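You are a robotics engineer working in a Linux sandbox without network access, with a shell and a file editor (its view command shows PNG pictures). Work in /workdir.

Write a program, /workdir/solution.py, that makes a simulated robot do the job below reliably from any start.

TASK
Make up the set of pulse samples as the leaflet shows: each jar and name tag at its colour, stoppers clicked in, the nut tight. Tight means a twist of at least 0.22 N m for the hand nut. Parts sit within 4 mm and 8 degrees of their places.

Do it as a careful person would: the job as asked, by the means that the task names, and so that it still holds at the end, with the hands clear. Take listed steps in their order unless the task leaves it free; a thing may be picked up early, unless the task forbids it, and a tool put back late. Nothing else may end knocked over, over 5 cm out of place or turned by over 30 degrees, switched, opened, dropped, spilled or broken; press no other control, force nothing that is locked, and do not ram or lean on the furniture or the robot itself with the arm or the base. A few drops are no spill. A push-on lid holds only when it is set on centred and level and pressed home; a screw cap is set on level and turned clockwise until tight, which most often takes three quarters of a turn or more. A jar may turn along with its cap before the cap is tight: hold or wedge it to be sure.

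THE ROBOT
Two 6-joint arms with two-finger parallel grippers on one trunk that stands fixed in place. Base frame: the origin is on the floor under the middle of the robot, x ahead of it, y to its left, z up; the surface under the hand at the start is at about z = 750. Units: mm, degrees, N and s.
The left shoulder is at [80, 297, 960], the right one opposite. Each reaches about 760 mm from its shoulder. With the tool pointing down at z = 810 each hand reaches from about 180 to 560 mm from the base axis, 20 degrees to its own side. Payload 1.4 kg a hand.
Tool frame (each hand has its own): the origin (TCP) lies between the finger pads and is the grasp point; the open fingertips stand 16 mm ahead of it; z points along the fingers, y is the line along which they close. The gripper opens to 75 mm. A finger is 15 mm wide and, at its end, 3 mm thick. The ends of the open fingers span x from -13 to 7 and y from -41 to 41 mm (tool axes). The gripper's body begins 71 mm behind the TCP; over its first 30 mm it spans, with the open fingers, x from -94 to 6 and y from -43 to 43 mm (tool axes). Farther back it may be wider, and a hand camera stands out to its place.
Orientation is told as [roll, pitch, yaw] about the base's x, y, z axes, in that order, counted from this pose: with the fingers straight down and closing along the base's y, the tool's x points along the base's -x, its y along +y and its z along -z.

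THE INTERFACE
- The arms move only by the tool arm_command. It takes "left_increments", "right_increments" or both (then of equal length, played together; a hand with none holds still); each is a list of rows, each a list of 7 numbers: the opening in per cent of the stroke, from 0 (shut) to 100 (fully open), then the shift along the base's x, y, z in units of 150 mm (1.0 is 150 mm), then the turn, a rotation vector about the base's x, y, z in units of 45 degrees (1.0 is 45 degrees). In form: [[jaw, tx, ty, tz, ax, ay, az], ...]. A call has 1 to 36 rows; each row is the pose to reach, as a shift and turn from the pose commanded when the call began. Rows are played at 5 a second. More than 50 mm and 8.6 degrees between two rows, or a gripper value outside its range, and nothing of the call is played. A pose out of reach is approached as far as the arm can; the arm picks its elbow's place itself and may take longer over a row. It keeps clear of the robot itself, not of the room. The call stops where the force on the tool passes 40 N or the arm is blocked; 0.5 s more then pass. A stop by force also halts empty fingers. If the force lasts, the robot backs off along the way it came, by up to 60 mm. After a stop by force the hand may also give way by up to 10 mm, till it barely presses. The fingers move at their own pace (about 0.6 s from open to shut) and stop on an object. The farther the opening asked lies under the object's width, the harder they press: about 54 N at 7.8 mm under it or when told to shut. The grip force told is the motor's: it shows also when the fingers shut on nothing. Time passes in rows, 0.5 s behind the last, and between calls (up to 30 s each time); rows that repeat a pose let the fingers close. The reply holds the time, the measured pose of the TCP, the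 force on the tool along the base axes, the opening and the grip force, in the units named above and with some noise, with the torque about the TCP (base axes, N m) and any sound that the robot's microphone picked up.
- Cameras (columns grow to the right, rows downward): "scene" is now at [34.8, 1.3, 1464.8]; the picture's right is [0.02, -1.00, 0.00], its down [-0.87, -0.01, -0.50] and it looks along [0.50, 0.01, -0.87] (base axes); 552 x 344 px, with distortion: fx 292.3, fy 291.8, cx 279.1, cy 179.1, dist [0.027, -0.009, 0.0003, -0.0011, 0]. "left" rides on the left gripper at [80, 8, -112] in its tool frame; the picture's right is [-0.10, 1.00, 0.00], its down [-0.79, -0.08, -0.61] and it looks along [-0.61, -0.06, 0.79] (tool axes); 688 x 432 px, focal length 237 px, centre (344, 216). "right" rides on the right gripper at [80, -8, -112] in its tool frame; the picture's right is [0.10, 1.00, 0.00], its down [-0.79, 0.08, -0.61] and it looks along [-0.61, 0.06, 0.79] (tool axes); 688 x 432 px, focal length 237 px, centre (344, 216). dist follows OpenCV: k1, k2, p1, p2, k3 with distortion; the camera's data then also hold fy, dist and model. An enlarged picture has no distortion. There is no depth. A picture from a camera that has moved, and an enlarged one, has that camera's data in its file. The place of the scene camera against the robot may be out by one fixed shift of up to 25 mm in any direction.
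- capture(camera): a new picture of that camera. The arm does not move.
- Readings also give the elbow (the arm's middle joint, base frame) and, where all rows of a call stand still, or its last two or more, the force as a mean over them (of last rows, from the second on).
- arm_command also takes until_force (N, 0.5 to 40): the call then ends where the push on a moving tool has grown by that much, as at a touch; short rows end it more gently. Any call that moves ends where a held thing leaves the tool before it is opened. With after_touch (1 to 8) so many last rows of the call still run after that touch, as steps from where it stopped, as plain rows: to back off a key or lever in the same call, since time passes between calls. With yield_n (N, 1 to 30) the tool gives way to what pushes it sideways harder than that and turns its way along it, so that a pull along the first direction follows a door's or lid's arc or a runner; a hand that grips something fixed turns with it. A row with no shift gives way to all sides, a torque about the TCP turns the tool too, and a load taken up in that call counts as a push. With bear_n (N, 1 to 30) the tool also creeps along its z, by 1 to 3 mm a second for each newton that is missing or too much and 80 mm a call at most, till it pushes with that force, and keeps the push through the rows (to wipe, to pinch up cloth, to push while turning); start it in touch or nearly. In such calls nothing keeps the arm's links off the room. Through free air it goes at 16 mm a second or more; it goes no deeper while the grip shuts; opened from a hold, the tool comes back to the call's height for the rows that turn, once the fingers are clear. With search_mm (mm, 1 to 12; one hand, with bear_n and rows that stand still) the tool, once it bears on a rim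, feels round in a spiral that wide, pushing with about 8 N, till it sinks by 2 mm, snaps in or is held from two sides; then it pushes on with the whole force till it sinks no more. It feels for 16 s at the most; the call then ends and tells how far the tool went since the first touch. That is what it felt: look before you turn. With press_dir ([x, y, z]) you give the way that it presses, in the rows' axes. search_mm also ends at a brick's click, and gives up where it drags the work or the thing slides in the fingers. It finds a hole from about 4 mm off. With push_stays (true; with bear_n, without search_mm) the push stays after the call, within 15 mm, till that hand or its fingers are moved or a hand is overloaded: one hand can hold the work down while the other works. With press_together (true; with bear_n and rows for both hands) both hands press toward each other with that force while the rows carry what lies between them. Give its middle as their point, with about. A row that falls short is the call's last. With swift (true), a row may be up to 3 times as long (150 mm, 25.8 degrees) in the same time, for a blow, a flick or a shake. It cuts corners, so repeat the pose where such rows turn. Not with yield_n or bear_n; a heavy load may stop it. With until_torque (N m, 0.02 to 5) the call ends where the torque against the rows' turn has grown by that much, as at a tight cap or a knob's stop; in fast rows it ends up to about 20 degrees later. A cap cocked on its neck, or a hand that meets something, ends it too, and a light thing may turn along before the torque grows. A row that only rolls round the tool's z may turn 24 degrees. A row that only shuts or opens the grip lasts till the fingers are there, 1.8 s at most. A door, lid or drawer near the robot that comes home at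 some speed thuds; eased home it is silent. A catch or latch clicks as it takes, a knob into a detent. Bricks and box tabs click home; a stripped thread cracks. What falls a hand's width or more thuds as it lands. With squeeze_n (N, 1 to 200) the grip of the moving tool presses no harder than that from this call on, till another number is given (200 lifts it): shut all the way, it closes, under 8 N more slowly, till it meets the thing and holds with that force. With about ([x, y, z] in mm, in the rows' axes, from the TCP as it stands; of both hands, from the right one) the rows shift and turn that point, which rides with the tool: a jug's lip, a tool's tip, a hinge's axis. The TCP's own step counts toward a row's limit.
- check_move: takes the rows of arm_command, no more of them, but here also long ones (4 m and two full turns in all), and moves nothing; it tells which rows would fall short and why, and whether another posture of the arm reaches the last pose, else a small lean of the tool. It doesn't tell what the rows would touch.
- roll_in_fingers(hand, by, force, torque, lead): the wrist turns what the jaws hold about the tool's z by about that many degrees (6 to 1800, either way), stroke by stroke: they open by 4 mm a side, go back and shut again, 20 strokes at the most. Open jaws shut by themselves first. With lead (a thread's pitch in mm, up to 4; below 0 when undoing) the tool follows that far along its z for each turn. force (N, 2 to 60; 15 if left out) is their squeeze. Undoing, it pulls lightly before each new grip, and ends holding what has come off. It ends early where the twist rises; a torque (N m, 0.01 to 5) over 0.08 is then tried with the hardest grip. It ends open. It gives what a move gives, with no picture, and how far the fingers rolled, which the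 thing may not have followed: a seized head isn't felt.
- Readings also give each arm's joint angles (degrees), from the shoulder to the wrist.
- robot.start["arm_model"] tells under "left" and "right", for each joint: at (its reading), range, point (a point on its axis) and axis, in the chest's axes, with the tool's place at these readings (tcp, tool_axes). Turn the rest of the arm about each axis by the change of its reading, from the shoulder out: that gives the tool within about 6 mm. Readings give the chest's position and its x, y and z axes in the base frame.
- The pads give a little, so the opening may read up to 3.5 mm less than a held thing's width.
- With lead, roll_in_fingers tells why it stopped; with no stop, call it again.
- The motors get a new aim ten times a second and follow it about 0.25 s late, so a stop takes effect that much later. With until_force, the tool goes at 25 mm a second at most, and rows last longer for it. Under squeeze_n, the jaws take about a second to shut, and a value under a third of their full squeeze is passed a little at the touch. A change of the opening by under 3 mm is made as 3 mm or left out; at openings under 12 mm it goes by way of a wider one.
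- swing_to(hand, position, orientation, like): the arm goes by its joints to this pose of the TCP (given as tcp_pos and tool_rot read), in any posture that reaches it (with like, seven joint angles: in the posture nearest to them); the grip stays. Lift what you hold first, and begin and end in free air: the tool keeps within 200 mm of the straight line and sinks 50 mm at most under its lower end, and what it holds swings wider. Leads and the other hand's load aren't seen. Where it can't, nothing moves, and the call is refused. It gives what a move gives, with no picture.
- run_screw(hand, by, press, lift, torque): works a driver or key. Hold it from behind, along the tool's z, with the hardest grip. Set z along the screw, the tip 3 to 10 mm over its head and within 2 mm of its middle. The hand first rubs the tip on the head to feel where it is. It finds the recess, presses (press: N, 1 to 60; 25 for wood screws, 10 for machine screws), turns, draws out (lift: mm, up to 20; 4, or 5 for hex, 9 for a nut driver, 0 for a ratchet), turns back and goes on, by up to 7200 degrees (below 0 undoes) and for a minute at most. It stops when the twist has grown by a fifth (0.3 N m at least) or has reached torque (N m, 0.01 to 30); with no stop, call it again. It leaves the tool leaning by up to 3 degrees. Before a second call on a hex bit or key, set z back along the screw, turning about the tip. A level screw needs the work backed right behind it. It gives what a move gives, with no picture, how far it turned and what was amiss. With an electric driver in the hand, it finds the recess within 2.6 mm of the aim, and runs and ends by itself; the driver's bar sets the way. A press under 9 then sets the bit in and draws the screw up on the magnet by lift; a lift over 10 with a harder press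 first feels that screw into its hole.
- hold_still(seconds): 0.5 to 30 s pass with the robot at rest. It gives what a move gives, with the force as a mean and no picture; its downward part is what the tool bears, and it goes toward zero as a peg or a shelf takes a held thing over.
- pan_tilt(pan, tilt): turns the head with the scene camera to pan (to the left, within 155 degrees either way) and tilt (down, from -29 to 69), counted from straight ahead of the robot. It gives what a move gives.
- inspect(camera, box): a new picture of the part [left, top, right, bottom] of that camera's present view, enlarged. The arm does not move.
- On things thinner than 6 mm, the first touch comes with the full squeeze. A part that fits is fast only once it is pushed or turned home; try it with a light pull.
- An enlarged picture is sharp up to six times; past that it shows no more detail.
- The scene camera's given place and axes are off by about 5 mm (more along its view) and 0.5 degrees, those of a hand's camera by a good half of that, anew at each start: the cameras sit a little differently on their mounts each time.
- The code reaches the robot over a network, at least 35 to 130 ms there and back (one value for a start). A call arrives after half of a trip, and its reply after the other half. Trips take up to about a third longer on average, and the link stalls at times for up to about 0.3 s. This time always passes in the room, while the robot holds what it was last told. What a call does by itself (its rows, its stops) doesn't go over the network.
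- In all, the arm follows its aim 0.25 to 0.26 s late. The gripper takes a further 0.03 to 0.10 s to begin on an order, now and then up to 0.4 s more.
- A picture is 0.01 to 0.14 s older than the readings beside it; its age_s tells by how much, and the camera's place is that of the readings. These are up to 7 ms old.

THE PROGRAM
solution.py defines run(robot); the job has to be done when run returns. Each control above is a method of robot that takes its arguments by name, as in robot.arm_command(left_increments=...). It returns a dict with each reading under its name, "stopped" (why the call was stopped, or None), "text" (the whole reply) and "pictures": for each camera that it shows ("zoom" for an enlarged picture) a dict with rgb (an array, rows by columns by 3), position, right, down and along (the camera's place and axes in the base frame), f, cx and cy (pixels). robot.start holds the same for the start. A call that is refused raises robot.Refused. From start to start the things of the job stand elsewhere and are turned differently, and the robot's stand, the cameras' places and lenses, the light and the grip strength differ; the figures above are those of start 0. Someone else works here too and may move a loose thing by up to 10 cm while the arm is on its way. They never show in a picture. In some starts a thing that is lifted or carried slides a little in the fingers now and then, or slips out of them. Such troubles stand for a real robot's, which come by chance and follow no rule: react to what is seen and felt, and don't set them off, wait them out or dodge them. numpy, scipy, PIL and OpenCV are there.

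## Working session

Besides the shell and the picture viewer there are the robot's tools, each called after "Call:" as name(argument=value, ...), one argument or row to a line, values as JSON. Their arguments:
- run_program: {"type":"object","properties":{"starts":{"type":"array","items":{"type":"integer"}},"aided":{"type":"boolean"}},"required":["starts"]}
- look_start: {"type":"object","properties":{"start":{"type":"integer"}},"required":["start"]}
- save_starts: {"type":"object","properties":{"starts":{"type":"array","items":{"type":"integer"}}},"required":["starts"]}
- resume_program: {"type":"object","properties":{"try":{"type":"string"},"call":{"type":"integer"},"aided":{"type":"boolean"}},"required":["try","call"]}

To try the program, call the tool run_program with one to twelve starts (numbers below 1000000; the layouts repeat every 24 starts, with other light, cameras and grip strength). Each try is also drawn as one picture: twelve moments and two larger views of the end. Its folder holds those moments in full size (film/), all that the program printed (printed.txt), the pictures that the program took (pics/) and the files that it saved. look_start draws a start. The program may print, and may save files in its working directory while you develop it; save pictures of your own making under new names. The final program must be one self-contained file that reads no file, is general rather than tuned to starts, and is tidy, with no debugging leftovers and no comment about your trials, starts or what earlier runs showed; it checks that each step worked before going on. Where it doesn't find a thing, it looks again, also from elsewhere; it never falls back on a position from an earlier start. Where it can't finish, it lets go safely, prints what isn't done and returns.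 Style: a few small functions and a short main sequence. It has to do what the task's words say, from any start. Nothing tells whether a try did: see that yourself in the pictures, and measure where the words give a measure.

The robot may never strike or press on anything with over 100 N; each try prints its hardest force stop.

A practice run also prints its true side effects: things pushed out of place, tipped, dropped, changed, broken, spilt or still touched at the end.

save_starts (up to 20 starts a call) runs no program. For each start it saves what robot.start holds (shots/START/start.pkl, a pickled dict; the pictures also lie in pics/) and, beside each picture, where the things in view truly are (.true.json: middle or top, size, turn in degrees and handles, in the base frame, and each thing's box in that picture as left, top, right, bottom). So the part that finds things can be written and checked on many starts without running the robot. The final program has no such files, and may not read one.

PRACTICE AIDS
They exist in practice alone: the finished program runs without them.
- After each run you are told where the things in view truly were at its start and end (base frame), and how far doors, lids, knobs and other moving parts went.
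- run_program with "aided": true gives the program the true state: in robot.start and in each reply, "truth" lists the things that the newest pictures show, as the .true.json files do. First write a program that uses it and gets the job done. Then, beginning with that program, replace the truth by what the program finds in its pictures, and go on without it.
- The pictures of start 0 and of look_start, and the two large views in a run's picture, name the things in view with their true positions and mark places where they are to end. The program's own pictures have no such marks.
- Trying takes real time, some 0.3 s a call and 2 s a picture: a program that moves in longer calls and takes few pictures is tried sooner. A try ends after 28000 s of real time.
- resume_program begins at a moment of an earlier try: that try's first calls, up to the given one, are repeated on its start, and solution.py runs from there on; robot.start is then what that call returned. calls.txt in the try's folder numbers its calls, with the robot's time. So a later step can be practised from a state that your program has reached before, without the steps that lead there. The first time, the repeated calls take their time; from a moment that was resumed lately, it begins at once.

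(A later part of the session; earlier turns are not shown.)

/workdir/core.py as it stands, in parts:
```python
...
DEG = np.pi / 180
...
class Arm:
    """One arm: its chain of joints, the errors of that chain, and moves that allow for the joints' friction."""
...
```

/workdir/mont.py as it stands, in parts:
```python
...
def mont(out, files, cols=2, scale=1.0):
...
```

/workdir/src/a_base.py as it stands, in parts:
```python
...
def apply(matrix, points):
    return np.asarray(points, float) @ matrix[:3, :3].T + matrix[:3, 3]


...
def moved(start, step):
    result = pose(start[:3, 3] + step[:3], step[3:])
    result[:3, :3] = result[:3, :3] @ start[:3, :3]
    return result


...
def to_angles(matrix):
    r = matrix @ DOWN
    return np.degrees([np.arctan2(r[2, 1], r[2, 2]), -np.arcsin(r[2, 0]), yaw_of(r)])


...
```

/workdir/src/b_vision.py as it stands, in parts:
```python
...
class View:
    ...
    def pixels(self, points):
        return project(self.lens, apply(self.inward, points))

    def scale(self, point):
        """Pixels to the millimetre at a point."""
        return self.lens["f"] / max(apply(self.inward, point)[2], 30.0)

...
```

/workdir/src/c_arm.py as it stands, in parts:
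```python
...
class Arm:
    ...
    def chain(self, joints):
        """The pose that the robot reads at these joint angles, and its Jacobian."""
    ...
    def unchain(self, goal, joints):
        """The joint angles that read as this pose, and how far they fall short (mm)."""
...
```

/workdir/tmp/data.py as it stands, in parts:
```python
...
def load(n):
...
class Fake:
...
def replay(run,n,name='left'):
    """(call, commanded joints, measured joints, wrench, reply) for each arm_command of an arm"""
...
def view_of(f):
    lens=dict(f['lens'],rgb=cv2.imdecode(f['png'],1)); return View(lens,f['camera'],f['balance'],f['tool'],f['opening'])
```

View /workdir/runs/018_start0/fits0.png

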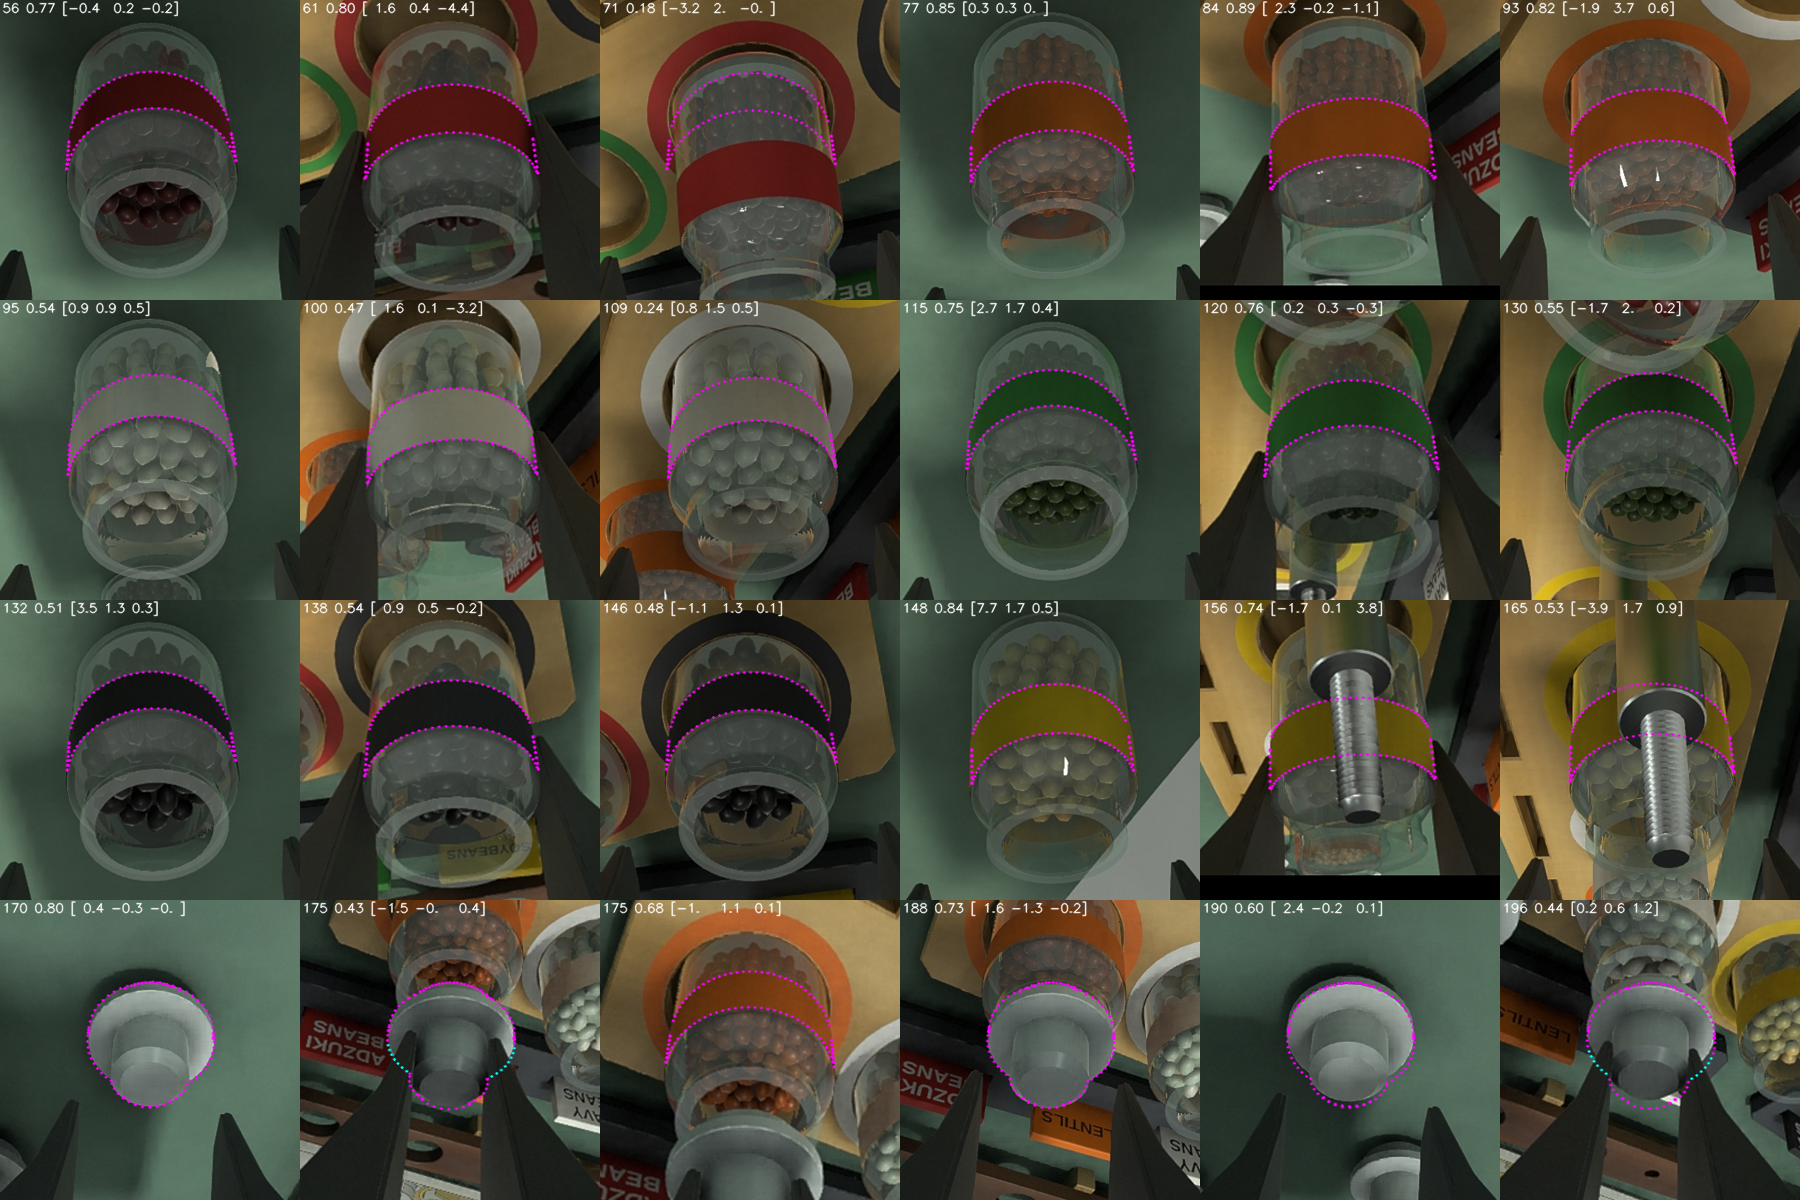

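```bash
cd /workdir; sed -n '150,400p' runs/018_start0/log.txt | grep -v "trim" | cut -c1-150 | head -90; grep -l search_mm runs/*/calls.txt runs/*/solution.py
```

```text
stopper of the black jar right tilt 44 [ 631.54 -415.4   749.96] -> [454.46 210.24 810.5 ] t 540.6
   [242] see stopper of the black jar: 0.27 d[11.27 -2.43  0.12] r[-0.  0.  0.]
TROUBLE the stopper of the black jar is not where it was
black name tag left tilt 15 [528.88  71.66 753.97] -> [408.46 210.05 757.5 ] t 553.2
   [248] see black name tag: 0.46 d[ 3.68  0.   -0.89] r[ 0.  -0.   0.8]
TROUBLE the black name tag is not where it was
red name tag right tilt 35 [ 537.7  -168.74  753.98] -> [408.73 144.05 757.5 ] t 564.1
   [254] see red name tag: 0.99 d[ 4.44 -1.28 -0.87] r[-0.01 -0.   -0.5 ]
   [262] held red name tag: 0.92 d[ 4.92 -0.68 -1.76] r[-1.2  -7.21 -1.54]
   tray [ 0.85  0.61  1.75  0.1  -0.13 -0.18] 226
   hover error [-0.1   1.22  2.15] [1.05 6.99 1.5 ]
   [264] held red name tag: 0.97 d[-1.98  0.17  1.53] r[-0.03  1.69  0.01]
   tray [ 1.41  0.99  1.21  0.13 -0.17 -0.17] 216
   hover error [ 3.04 -2.42 -5.62] [-0.01 -1.45 -0.2 ]
   dipped [-1.07 -1.67 -0.79] [-0.95 -1.51]
   rocked [ 0.86 -0.47 -5.7 ]
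   lowered [ 1.96 -0.59  1.56]
   pressed [ 2.01 -0.56 -1.33]
   [275] see red name tag: 0.82 d[ 0.36 -0.14  0.13] r[ 0.   -0.   -0.54]
   rests [ 0.36 -0.14  0.13]
green name tag left tilt 20 [539.15 136.46 753.98] -> [409.01  78.05 757.5 ] t None
   [280] see green name tag: 0.97 d[ 3.9   1.21 -0.66] r[-0.01 -0.    0.91]
   [286] held green name tag: 0.89 d[2.63 0.1  0.53] r[ 0.37 -1.07  0.03]
   tray [ 0.58 -1.16  0.65 -0.02 -0.11 -0.07] 203
   hover error [-2.23 -2.65  1.5 ] [-0.61  0.4  -0.55]
   dipped [-0.85  1.89 -2.26] [-0.19  1.42]
   rocked [ 0.    1.87 -2.71]
   lowered [-0.45  0.84  8.73]
   pressed [ 0.45  1.46 10.33]
   [294] see green name tag: 0.59 d[4.9  1.82 0.  ] r[ 0.    0.   15.89]
   rests [4.9  1.84 0.01]
yellow name tag left tilt 20 [549.84 201.92 753.98] -> [409.42 -21.95 757.5 ] t None
   [296] see yellow name tag: 0.99 d[ 3.86  0.39 -0.52] r[ 0.   -0.    4.46]
   [302] held yellow name tag: 0.94 d[ 3.54  0.26 -2.05] r[ 0.74 -6.28  0.33]
   tray [ 1.14 -1.05  0.99 -0.2  -0.11 -0.02] 171
   hover error [ 1.28 -0.78  4.05] [-1.04  6.02 -0.44]
   [304] held yellow name tag: 0.90 d[ 0.82  0.55 -1.16] r[0.97 0.42 0.68]
   tray [ 1.02 -0.86  0.73 -0.29 -0.13  0.02] 191
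   hover error [0.98 1.3  0.22] [-0.85 -0.36 -0.33]
   dipped [-2.34  2.09 -4.74] [-1.33  1.11]
   lowered [-1.28  1.18  7.56]
   pressed [-1.38  1.09  8.52]
   [314] see yellow name tag: 0.55 d[3.84 0.43 0.01] r[ 0.    0.   -2.55]
   rests [3.84 0.44 0.01]
white name tag right tilt 20 [527.4  -36.96 753.95] -> [409.69 -87.94 757.5 ] t None
   [319] see white name tag: 0.23 d[ 3.6  -0.62  0.28] r[ 0.    0.   -0.69]
TROUBLE the white name tag is not where it was
orange name tag right tilt 15 [ 531.99 -102.9   753.98] -> [ 409.97 -153.94  757.5 ] t 733.9
   [325] see orange name tag: 0.96 d[ 2.99  0.3  -0.4 ] r[-0.   -0.   -5.75]
   [331] held orange name tag: 0.83 d[ 1.47 -0.35 -1.  ] r[-0.85 -5.25 -0.4 ]
   tray [ 1.33 -0.51 -0.65 -0.06 -0.16  0.06] 136
   hover error [ 19.16   4.2  -10.81] [1.71 2.1  0.65]
   [333] held orange name tag: 0.84 d[ 0.02  0.02 -0.36] r[ 0.02  5.17 -0.44]
   tray [ 1.78  0.07 -0.62 -0.09 -0.1   0.01] 124
   hover error [13.39  4.71 -9.65] [ 1.02 -8.51  0.05]
   [335] held orange name tag: 0.84 d[-1.25  0.07  1.59] r[-0.03 -1.29 -0.  ]
   tray [ 1.69  0.18 -0.11 -0.05 -0.16  0.07] 121
   hover error [ 19.13   4.48 -10.94] [ 0.91 -2.64 -0.23]
   [337] held orange name tag: 0.86 d[ 1.32 -0.19 -1.62] r[-0.19  0.97 -0.25]
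   tray [ 1.26  0.07 -0.73  0.   -0.03  0.03] 139
   hover error [ 5.87  0.87 -7.92] [ 1.17 -2.64 -0.02]
   dipped [25.9   6.6  18.51] [19.95  4.29]
   rocked [25.88  6.88 18.05]
   rocked [21.54  7.19 -3.32]
   lowered [21.41  7.32  9.49]
   pressed [21.88  7.29  9.63]
   [349] see orange name tag: 0.34 d[6.91 4.64 0.01] r[ -0.    -0.   -11.81]
TROUBLE the orange name tag is not where it was
```

View /workdir/runs/018_start0/film.png

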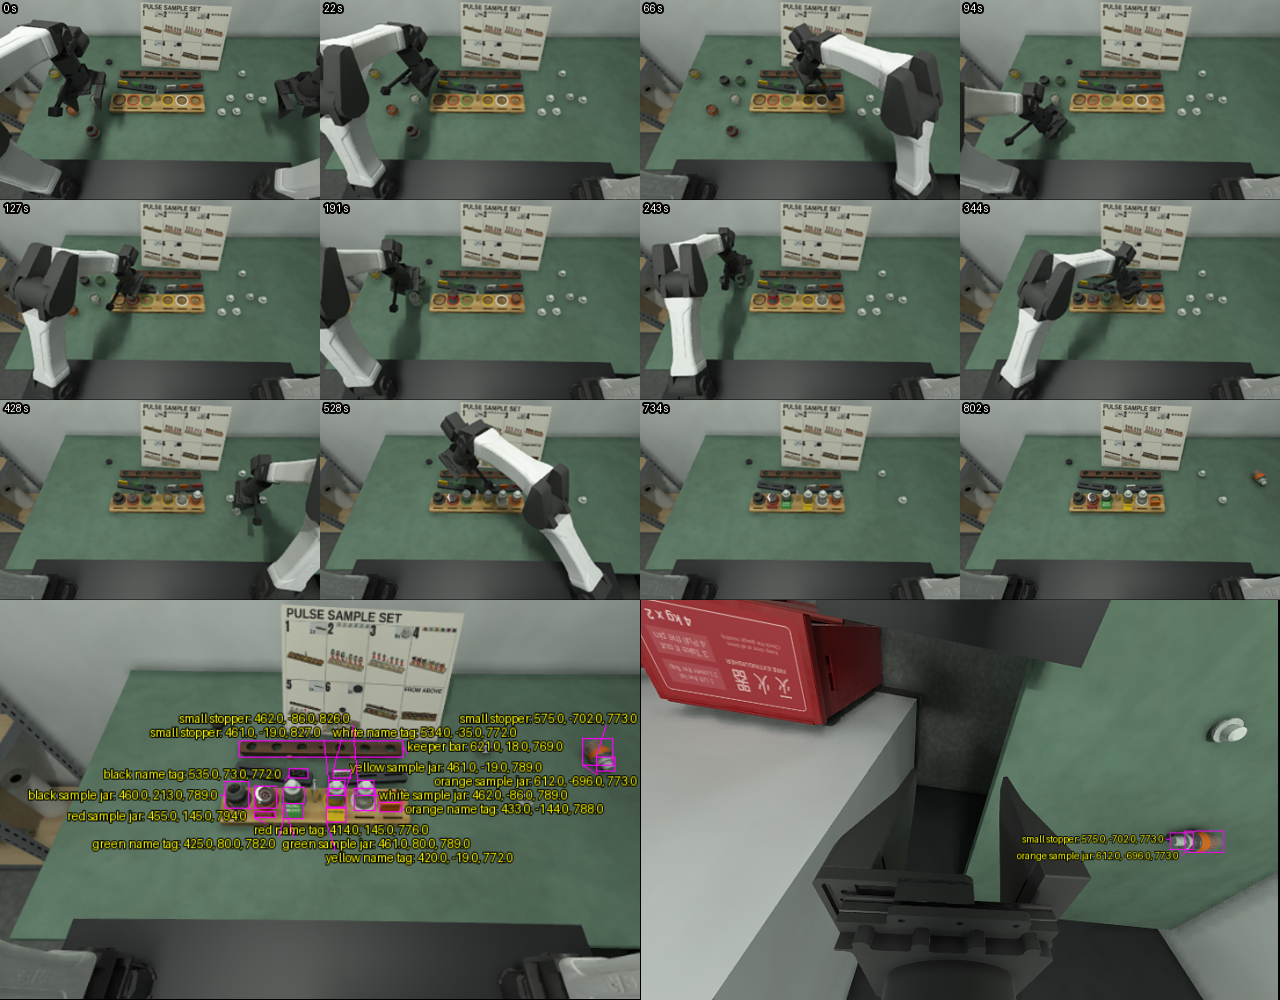

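```bash
cd /workdir; ls runs/018_start0/pics | tail -14; sed -n '326,360p' runs/018_start0/calls.txt | cut -c1-160; cat mont.py; python3 -c "
import sys; sys.path.insert(0,'tmp')
from data import *
out,F=replay('018_start0',0,'right')
for k,qc,q,w,J,rep,kw in out:
    if k>325: print(k,'cmd-q',((qc-q)/DEG).round(1),'q',(q/DEG).round(0),'F',w[:3],rep['right_tcp_pos'],rep['right_width'])
"
```

```text
371_zoom.json
371_zoom.png
377_zoom.json
377_zoom.png
379_zoom.json
379_zoom.png
381_zoom.json
381_zoom.png
383_zoom.json
383_zoom.png
396_zoom.json
396_zoom.png
400_zoom.json
400_zoom.png
326 741.1 s arm_command
327 743.4 s arm_command
328 744.8 s arm_command
329 746.2 s arm_command
330 751.1 s arm_command
331 751.2 s inspect
332 753.5 s arm_command
333 753.6 s inspect
334 756.7 s arm_command
335 756.8 s inspect
336 759.1 s arm_command
337 759.2 s inspect
338 763.8 s arm_command
339 768.2 s arm_command
340 772.6 s arm_command
341 777.0 s arm_command
342 779.4 s arm_command
343 783.9 s arm_command
344 788.7 s arm_command
345 791.5 s arm_command
346 793.9 s arm_command
347 795.4 s arm_command
348 797.0 s arm_command
349 797.1 s inspect
350 798.6 s arm_command
351 800.0 s arm_command
352 802.0 s swing_to
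353 802.1 s inspect
import sys, cv2, numpy as np
def mont(out, files, cols=2, scale=1.0):
    ims=[cv2.imread(f) if isinstance(f,str) else f for f in files]
    ims=[cv2.resize(i,None,fx=scale,fy=scale,interpolation=cv2.INTER_CUBIC if scale>1 else cv2.INTER_AREA) for i in ims]
    h=max(i.shape[0] for i in ims); w=max(i.shape[1] for i in ims)
    rows=(len(ims)+cols-1)//cols
    M=np.zeros((rows*h,cols*w,3),np.uint8)
    for k,i in enumerate(ims):
        M[k//cols*h:k//cols*h+i.shape[0],k%cols*w:k%cols*w+i.shape[1]]=i
    cv2.imwrite(out,M)
if __name__=='__main__':
    mont(sys.argv[1],sys.argv[4:],int(sys.argv[2]),float(sys.argv[3]))
326 cmd-q [-0.2  0.8  0.4  0.   0.9  0.7] q [22. 65. 42. 62. 94. 21.] F [-10.1  -4.1  -0.3] [538.1, -105.0, 814.3] 53.6
327 cmd-q [ 0.1  1.5  0.6 -0.5  1.   0.6] q [22. 65. 47. 57. 94. 21.] F [ 0.4 -0.2  2.1] [537.5, -103.4, 790.3] 53.6
328 cmd-q [-0.  -0.   0.1 -0.1 -0.2 -0.1] q [22. 65. 46. 57. 94. 21.] F [-4.4 -1.4 -0.7] [538.7, -104.0, 790.7] 42.8
329 cmd-q [-0.  -2.6  0.4  0.4 -0.  -0.2] q [22. 66. 41. 62. 94. 21.] F [-1.   0.  -2.3] [540.2, -104.6, 807.7] 42.8
330 cmd-q [-0.2  3.3  0.8 -6.   1.1  0.3] q [ 22.  29. 103.  39.  94.  24.] F [-4.6 -0.1 12.7] [400.1, -160.2, 827.5] 42.8
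332 cmd-q [-0.5  3.  -0.9 -4.3 -0.4 -0.5] q [20. 33. 96. 46. 91. 23.] F [-8.8 -2.4  9.2] [402.1, -159.9, 828.2] 42.8
334 cmd-q [ 0.   0.2  1.3 -6.8  1.4  0.5] q [ 21.  29. 103.  39.  93.  23.] F [3.  1.3 6.4] [398.3, -158.6, 827.2] 42.8
336 cmd-q [-0.5  2.5 -0.1 -5.1  0.8 -0.6] q [ 21.  31. 101.  39.  93.  23.] F [-7.8 -0.6  8.1] [410.1, -157.1, 824.8] 42.8
338 cmd-q [-0.1  0.5 -0.2 -2.3  0.6 -0.2] q [ 21.  31. 101.  39.  93.  23.] F [-2.7  0.   2.1] [409.7, -156.7, 825.3] 42.8
339 cmd-q [-0.2  0.5 -0.2 -3.8  0.6 -0.3] q [ 21.  31. 101.  39.  93.  23.] F [-0.3  0.5  4. ] [410.5, -156.4, 825.5] 42.8
340 cmd-q [-0.1  0.6 -0.2 -4.6  0.8 -0.1] q [ 21.  31. 101.  38.  93.  23.] F [-0.6 -1.   3.3] [413.7, -155.7, 825.9] 42.8
341 cmd-q [-0.2  0.6 -0.1 -0.3  0.1 -0.2] q [ 21.  31. 101.  33.  94.  23.] F [-0.2  0.   1.3] [435.6, -149.4, 827.5] 42.8
342 cmd-q [-0.   4.4  1.5 -1.9 -0.1 -0.1] q [21. 32. 99. 34. 94. 23.] F [-7.2 -2.8 13.8] [436.4, -150.3, 825.6] 42.8
343 cmd-q [-0.2  4.4  2.  -2.3 -0.4  0. ] q [21. 32. 99. 35. 95. 23.] F [-5.9 -1.6 14.8] [436.5, -149.8, 825.2] 42.8
344 cmd-q [-0.1  2.   1.1 -0.2  0.3  0. ] q [ 21.  35. 100.  33.  94.  23.] F [-0.8  1.1  7.6] [433.0, -149.5, 804.3] 42.8
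345 cmd-q [-0.6  0.2  1.4  1.6 -1.3 -0.1] q [ 21.  32. 104.  28.  94.  23.] F [5.  3.2 2.9] [430.9, -150.1, 804.3] 42.8
346 cmd-q [-0.1  0.5 -0.  -0.1  0.1 -0.1] q [ 21.  32. 104.  28.  94.  23.] F [-0.9  0.7  2.8] [431.3, -150.1, 804.4] 42.8
347 cmd-q [-0.1  0.3 -0.1 -0.2  0.  -0.1] q [ 21.  32. 104.  28.  94.  23.] F [-0.6 -0.3  1.6] [431.4, -150.1, 804.4] 53.8
348 cmd-q [-0.1 -1.6 -1.2  1.3  0.1 -0.2] q [ 21.  31. 102.  31.  94.  23.] F [-0.8  0.8 -3.5] [430.9, -150.4, 821.2] 53.8
350 cmd-q [-0.1  0.4 -0.2 -0.2  0.1 -0.1] q [ 21.  31. 102.  31.  94.  23.] F [-1.1 -1.   0.9] [430.8, -150.4, 820.8] 59.8
351 cmd-q [-0.4 -1.2 -1.3  2.2 -0.2 -0.7] q [21. 24. 90. 50. 94. 23.] F [ 0.2  1.2 -3.5] [435.4, -149.3, 916.6] 59.8
```

View /workdir/runs/018_start0/fits2.png

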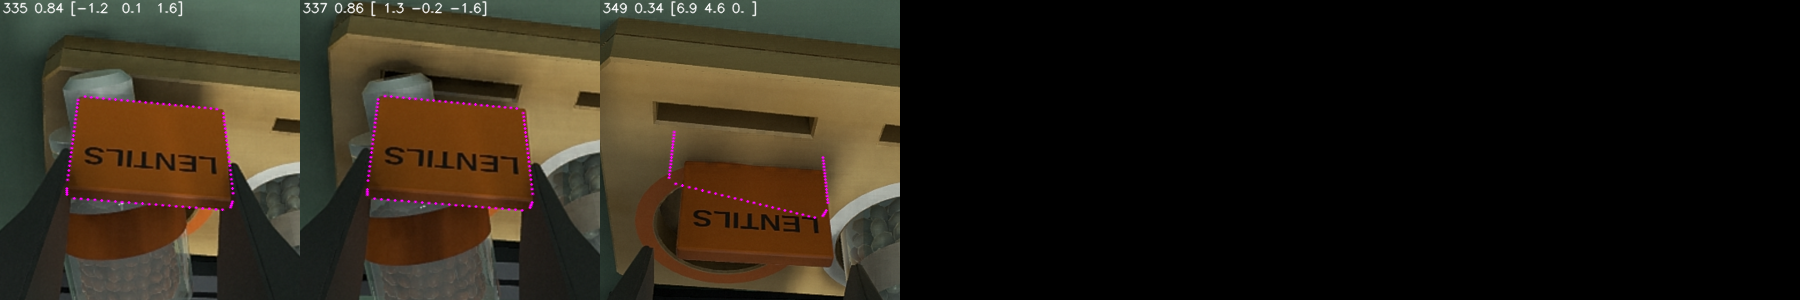

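```bash
cd /workdir; python3 -c "
import sys; sys.path.insert(0,'tmp')
from data import *
out,F=replay('018_start0',0,'right')
a=Arm(Fake(0),'right')
prev=None
for k,qc,q,w,J,rep,kw in out:
    if k in(329,330):
        s=a.chain(prev)[0]; j=prev
        for r in kw['right_increments']:
            p=moved(s,np.array(r[1:])*np.repeat([150,45*DEG],3)); j=a.unchain(p,j)[0]; print(k,p[:3,3],(j/DEG).round(0))
    prev=qc
for f in F:
    if f['n'] in (188,325,331): print(f['n'],f['where'][:3,3],f['tool'][:3,3],to_angles(f['tool']))
LOG,_=pickle.load(open('runs/018_start0/log.pkl','rb'))
print(LOG[329][3]['text'])
"
```

```text
329 [ 543.24 -102.9   810.43] [22. 64. 45. 59. 94. 20.]
329 [ 543.14 -103.16  817.07] [22. 64. 44. 60. 94. 20.]
329 [ 543.03 -103.43  823.72] [22. 63. 43. 61. 94. 20.]
329 [ 542.96 -103.6   828.08] [22. 63. 42. 62. 94. 20.]
330 [ 541.01 -105.62  839.91] [22. 63. 40. 65. 94. 20.]
330 [ 536.24 -108.69  865.49] [21. 61. 38. 69. 94. 20.]
330 [ 531.41 -111.78  891.04] [21. 59. 35. 73. 94. 20.]
330 [ 528.19 -113.82  907.8 ] [21. 59. 32. 77. 94. 20.]
330 [ 528.19 -113.82  907.8 ] [21. 59. 32. 77. 94. 20.]
330 [ 528.19 -113.82  907.8 ] [21. 59. 32. 77. 94. 20.]
330 [ 514.62 -121.72  899.73] [21. 50. 50. 67. 95. 22.]
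330 [ 489.54 -131.69  899.27] [21. 42. 65. 60. 95. 22.]
330 [ 461.29 -142.91  898.79] [21. 33. 79. 54. 95. 23.]
330 [ 436.38 -152.8   898.37] [21. 27. 89. 51. 95. 24.]
330 [ 420.04 -159.29  898.1 ] [21. 23. 95. 48. 95. 25.]
330 [ 420.04 -159.29  898.1 ] [21. 23. 95. 48. 95. 25.]
330 [ 420.04 -159.29  898.1 ] [21. 23. 95. 48. 95. 25.]
330 [ 416.33 -160.18  866.4 ] [21. 27. 97. 45. 95. 25.]
330 [ 415.17 -159.83  843.17] [ 21.  28. 100.  40.  95.  25.]
330 [ 414.03 -159.48  819.96] [ 21.  30. 103.  36.  95.  25.]
330 [ 413.28 -159.25  804.72] [ 21.  32. 104.  33.  95.  25.]
330 [ 413.28 -159.25  804.72] [ 21.  32. 104.  33.  95.  25.]
330 [ 413.28 -159.25  804.72] [ 21.  32. 104.  33.  95.  25.]
330 [ 413.28 -159.25  804.72] [ 21.  32. 104.  33.  95.  25.]
330 [ 413.28 -159.25  804.72] [ 21.  32. 104.  33.  95.  25.]
188 [ 457.36 -153.68  810.47] [ 452.08 -155.03  859.66] [ -0.87 -14.8   20.54]
325 [ 534.88 -102.09  753.58] [ 528.87 -102.72  819.78] [ -0.15 -14.82  10.03]
331 [ 397.58 -158.46  788.06] [ 396.28 -157.84  828.06] [ -0.21 -13.6    0.26]
time: 751.1
left_tcp_pos: [51.5, 514.4, 992.2]
left_tool_rot: [3.9, -1.8, 84.0]
left_force: [0.7, 3.0, 1.5]
left_mean force: [0.42, 2.74, 1.27]
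left_wrist_torque: [0.02, -0.06, 0.04]
left_width: 53.8
left_grasp_force: 0.0
left_joint angles: [-88.4, -4.9, 0.0, 106.3, 76.5, 93.8, -4.4]
left_elbow: [60.2, 296.9, 1223.0]
right_tcp_pos: [400.1, -160.2, 827.5]
right_tool_rot: [-0.2, -10.2, -3.2]
right_force: [-4.6, -0.1, 12.7]
right_mean force: [-3.8, 0.1, 12.2]
right_wrist_torque: [-0.16, 0.08, -0.03]
right_width: 42.8
right_grasp_force: 54.3
right_joint angles: [21.5, 28.7, 0.0, 103.4, 38.7, 94.4, 24.4]
right_elbow: [197.0, -245.7, 1191.7]
right joints allow a turn about the tool's z of: [90.0, -150.0]
chest position: [-0.2, 0.2, 960.0]
chest axes: [[1.0, 0.0, 0.0002], [0.0, 1.0, -0.0001], [-0.0002, 0.0001, 1.0]]
head pan, tilt: [0.9, 60.0]
```

```bash
cd /workdir; cat > tmp/fits.py <<'E'
from data import *
def allfits():
    out=[]
    for n in (0,5,6,12):
        for f in pickle.load(open(f'/workdir/runs/018_start{n}/log.pkl','rb'))[1]: f['run']=n; out.append(f)
    return out
def part_of(f): return getattr(core,f['cls'])(f['colour'],f['colour'],np.eye(4))
def crop(f,size=450,mm=42,gain=True):
    v=view_of(f); p=part_of(f); w=f['where']
    im=v.lens['rgb'][...,::-1]
    c=v.pixels(apply(w,(0,0,p.height/2))); s=v.scale(w[:3,3]); k=size/(2*mm*s)
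    M=np.array([[k,0,size/2-k*c[0]],[0,k,size/2-k*c[1]]]); o=cv2.warpAffine(im,M,(size,size),flags=cv2.INTER_CUBIC)
    return np.clip(o*(230/np.percentile(o,99)),0,255).astype(np.uint8)
E
cd tmp; python3 -c "
from fits import *
F=allfits()
import collections; print(collections.Counter((f['cls'],f['held']) for f in F))
J=[f for f in F if f['cls']=='Jar' and not f['held'] and f['run']!=0]
S=[f for f in F if f['cls']=='Stopper' and f['run']!=0]
T=[f for f in F if f['cls']=='Tag' and f['run']!=0 and f['colour'] in('white','black')]
mont('a.png',[crop(f) for f in J[::13][:4]]+[crop(f,mm=28) for f in S[::11][:4]]+[crop(f,mm=34) for f in T[::2][:4]],4,1)
"
```

```text
Counter({('Jar', False): 70, ('Tag', True): 49, ('Tag', False): 44, ('Jar', True): 35, ('Stopper', False): 31, ('Stopper', True): 26})
```

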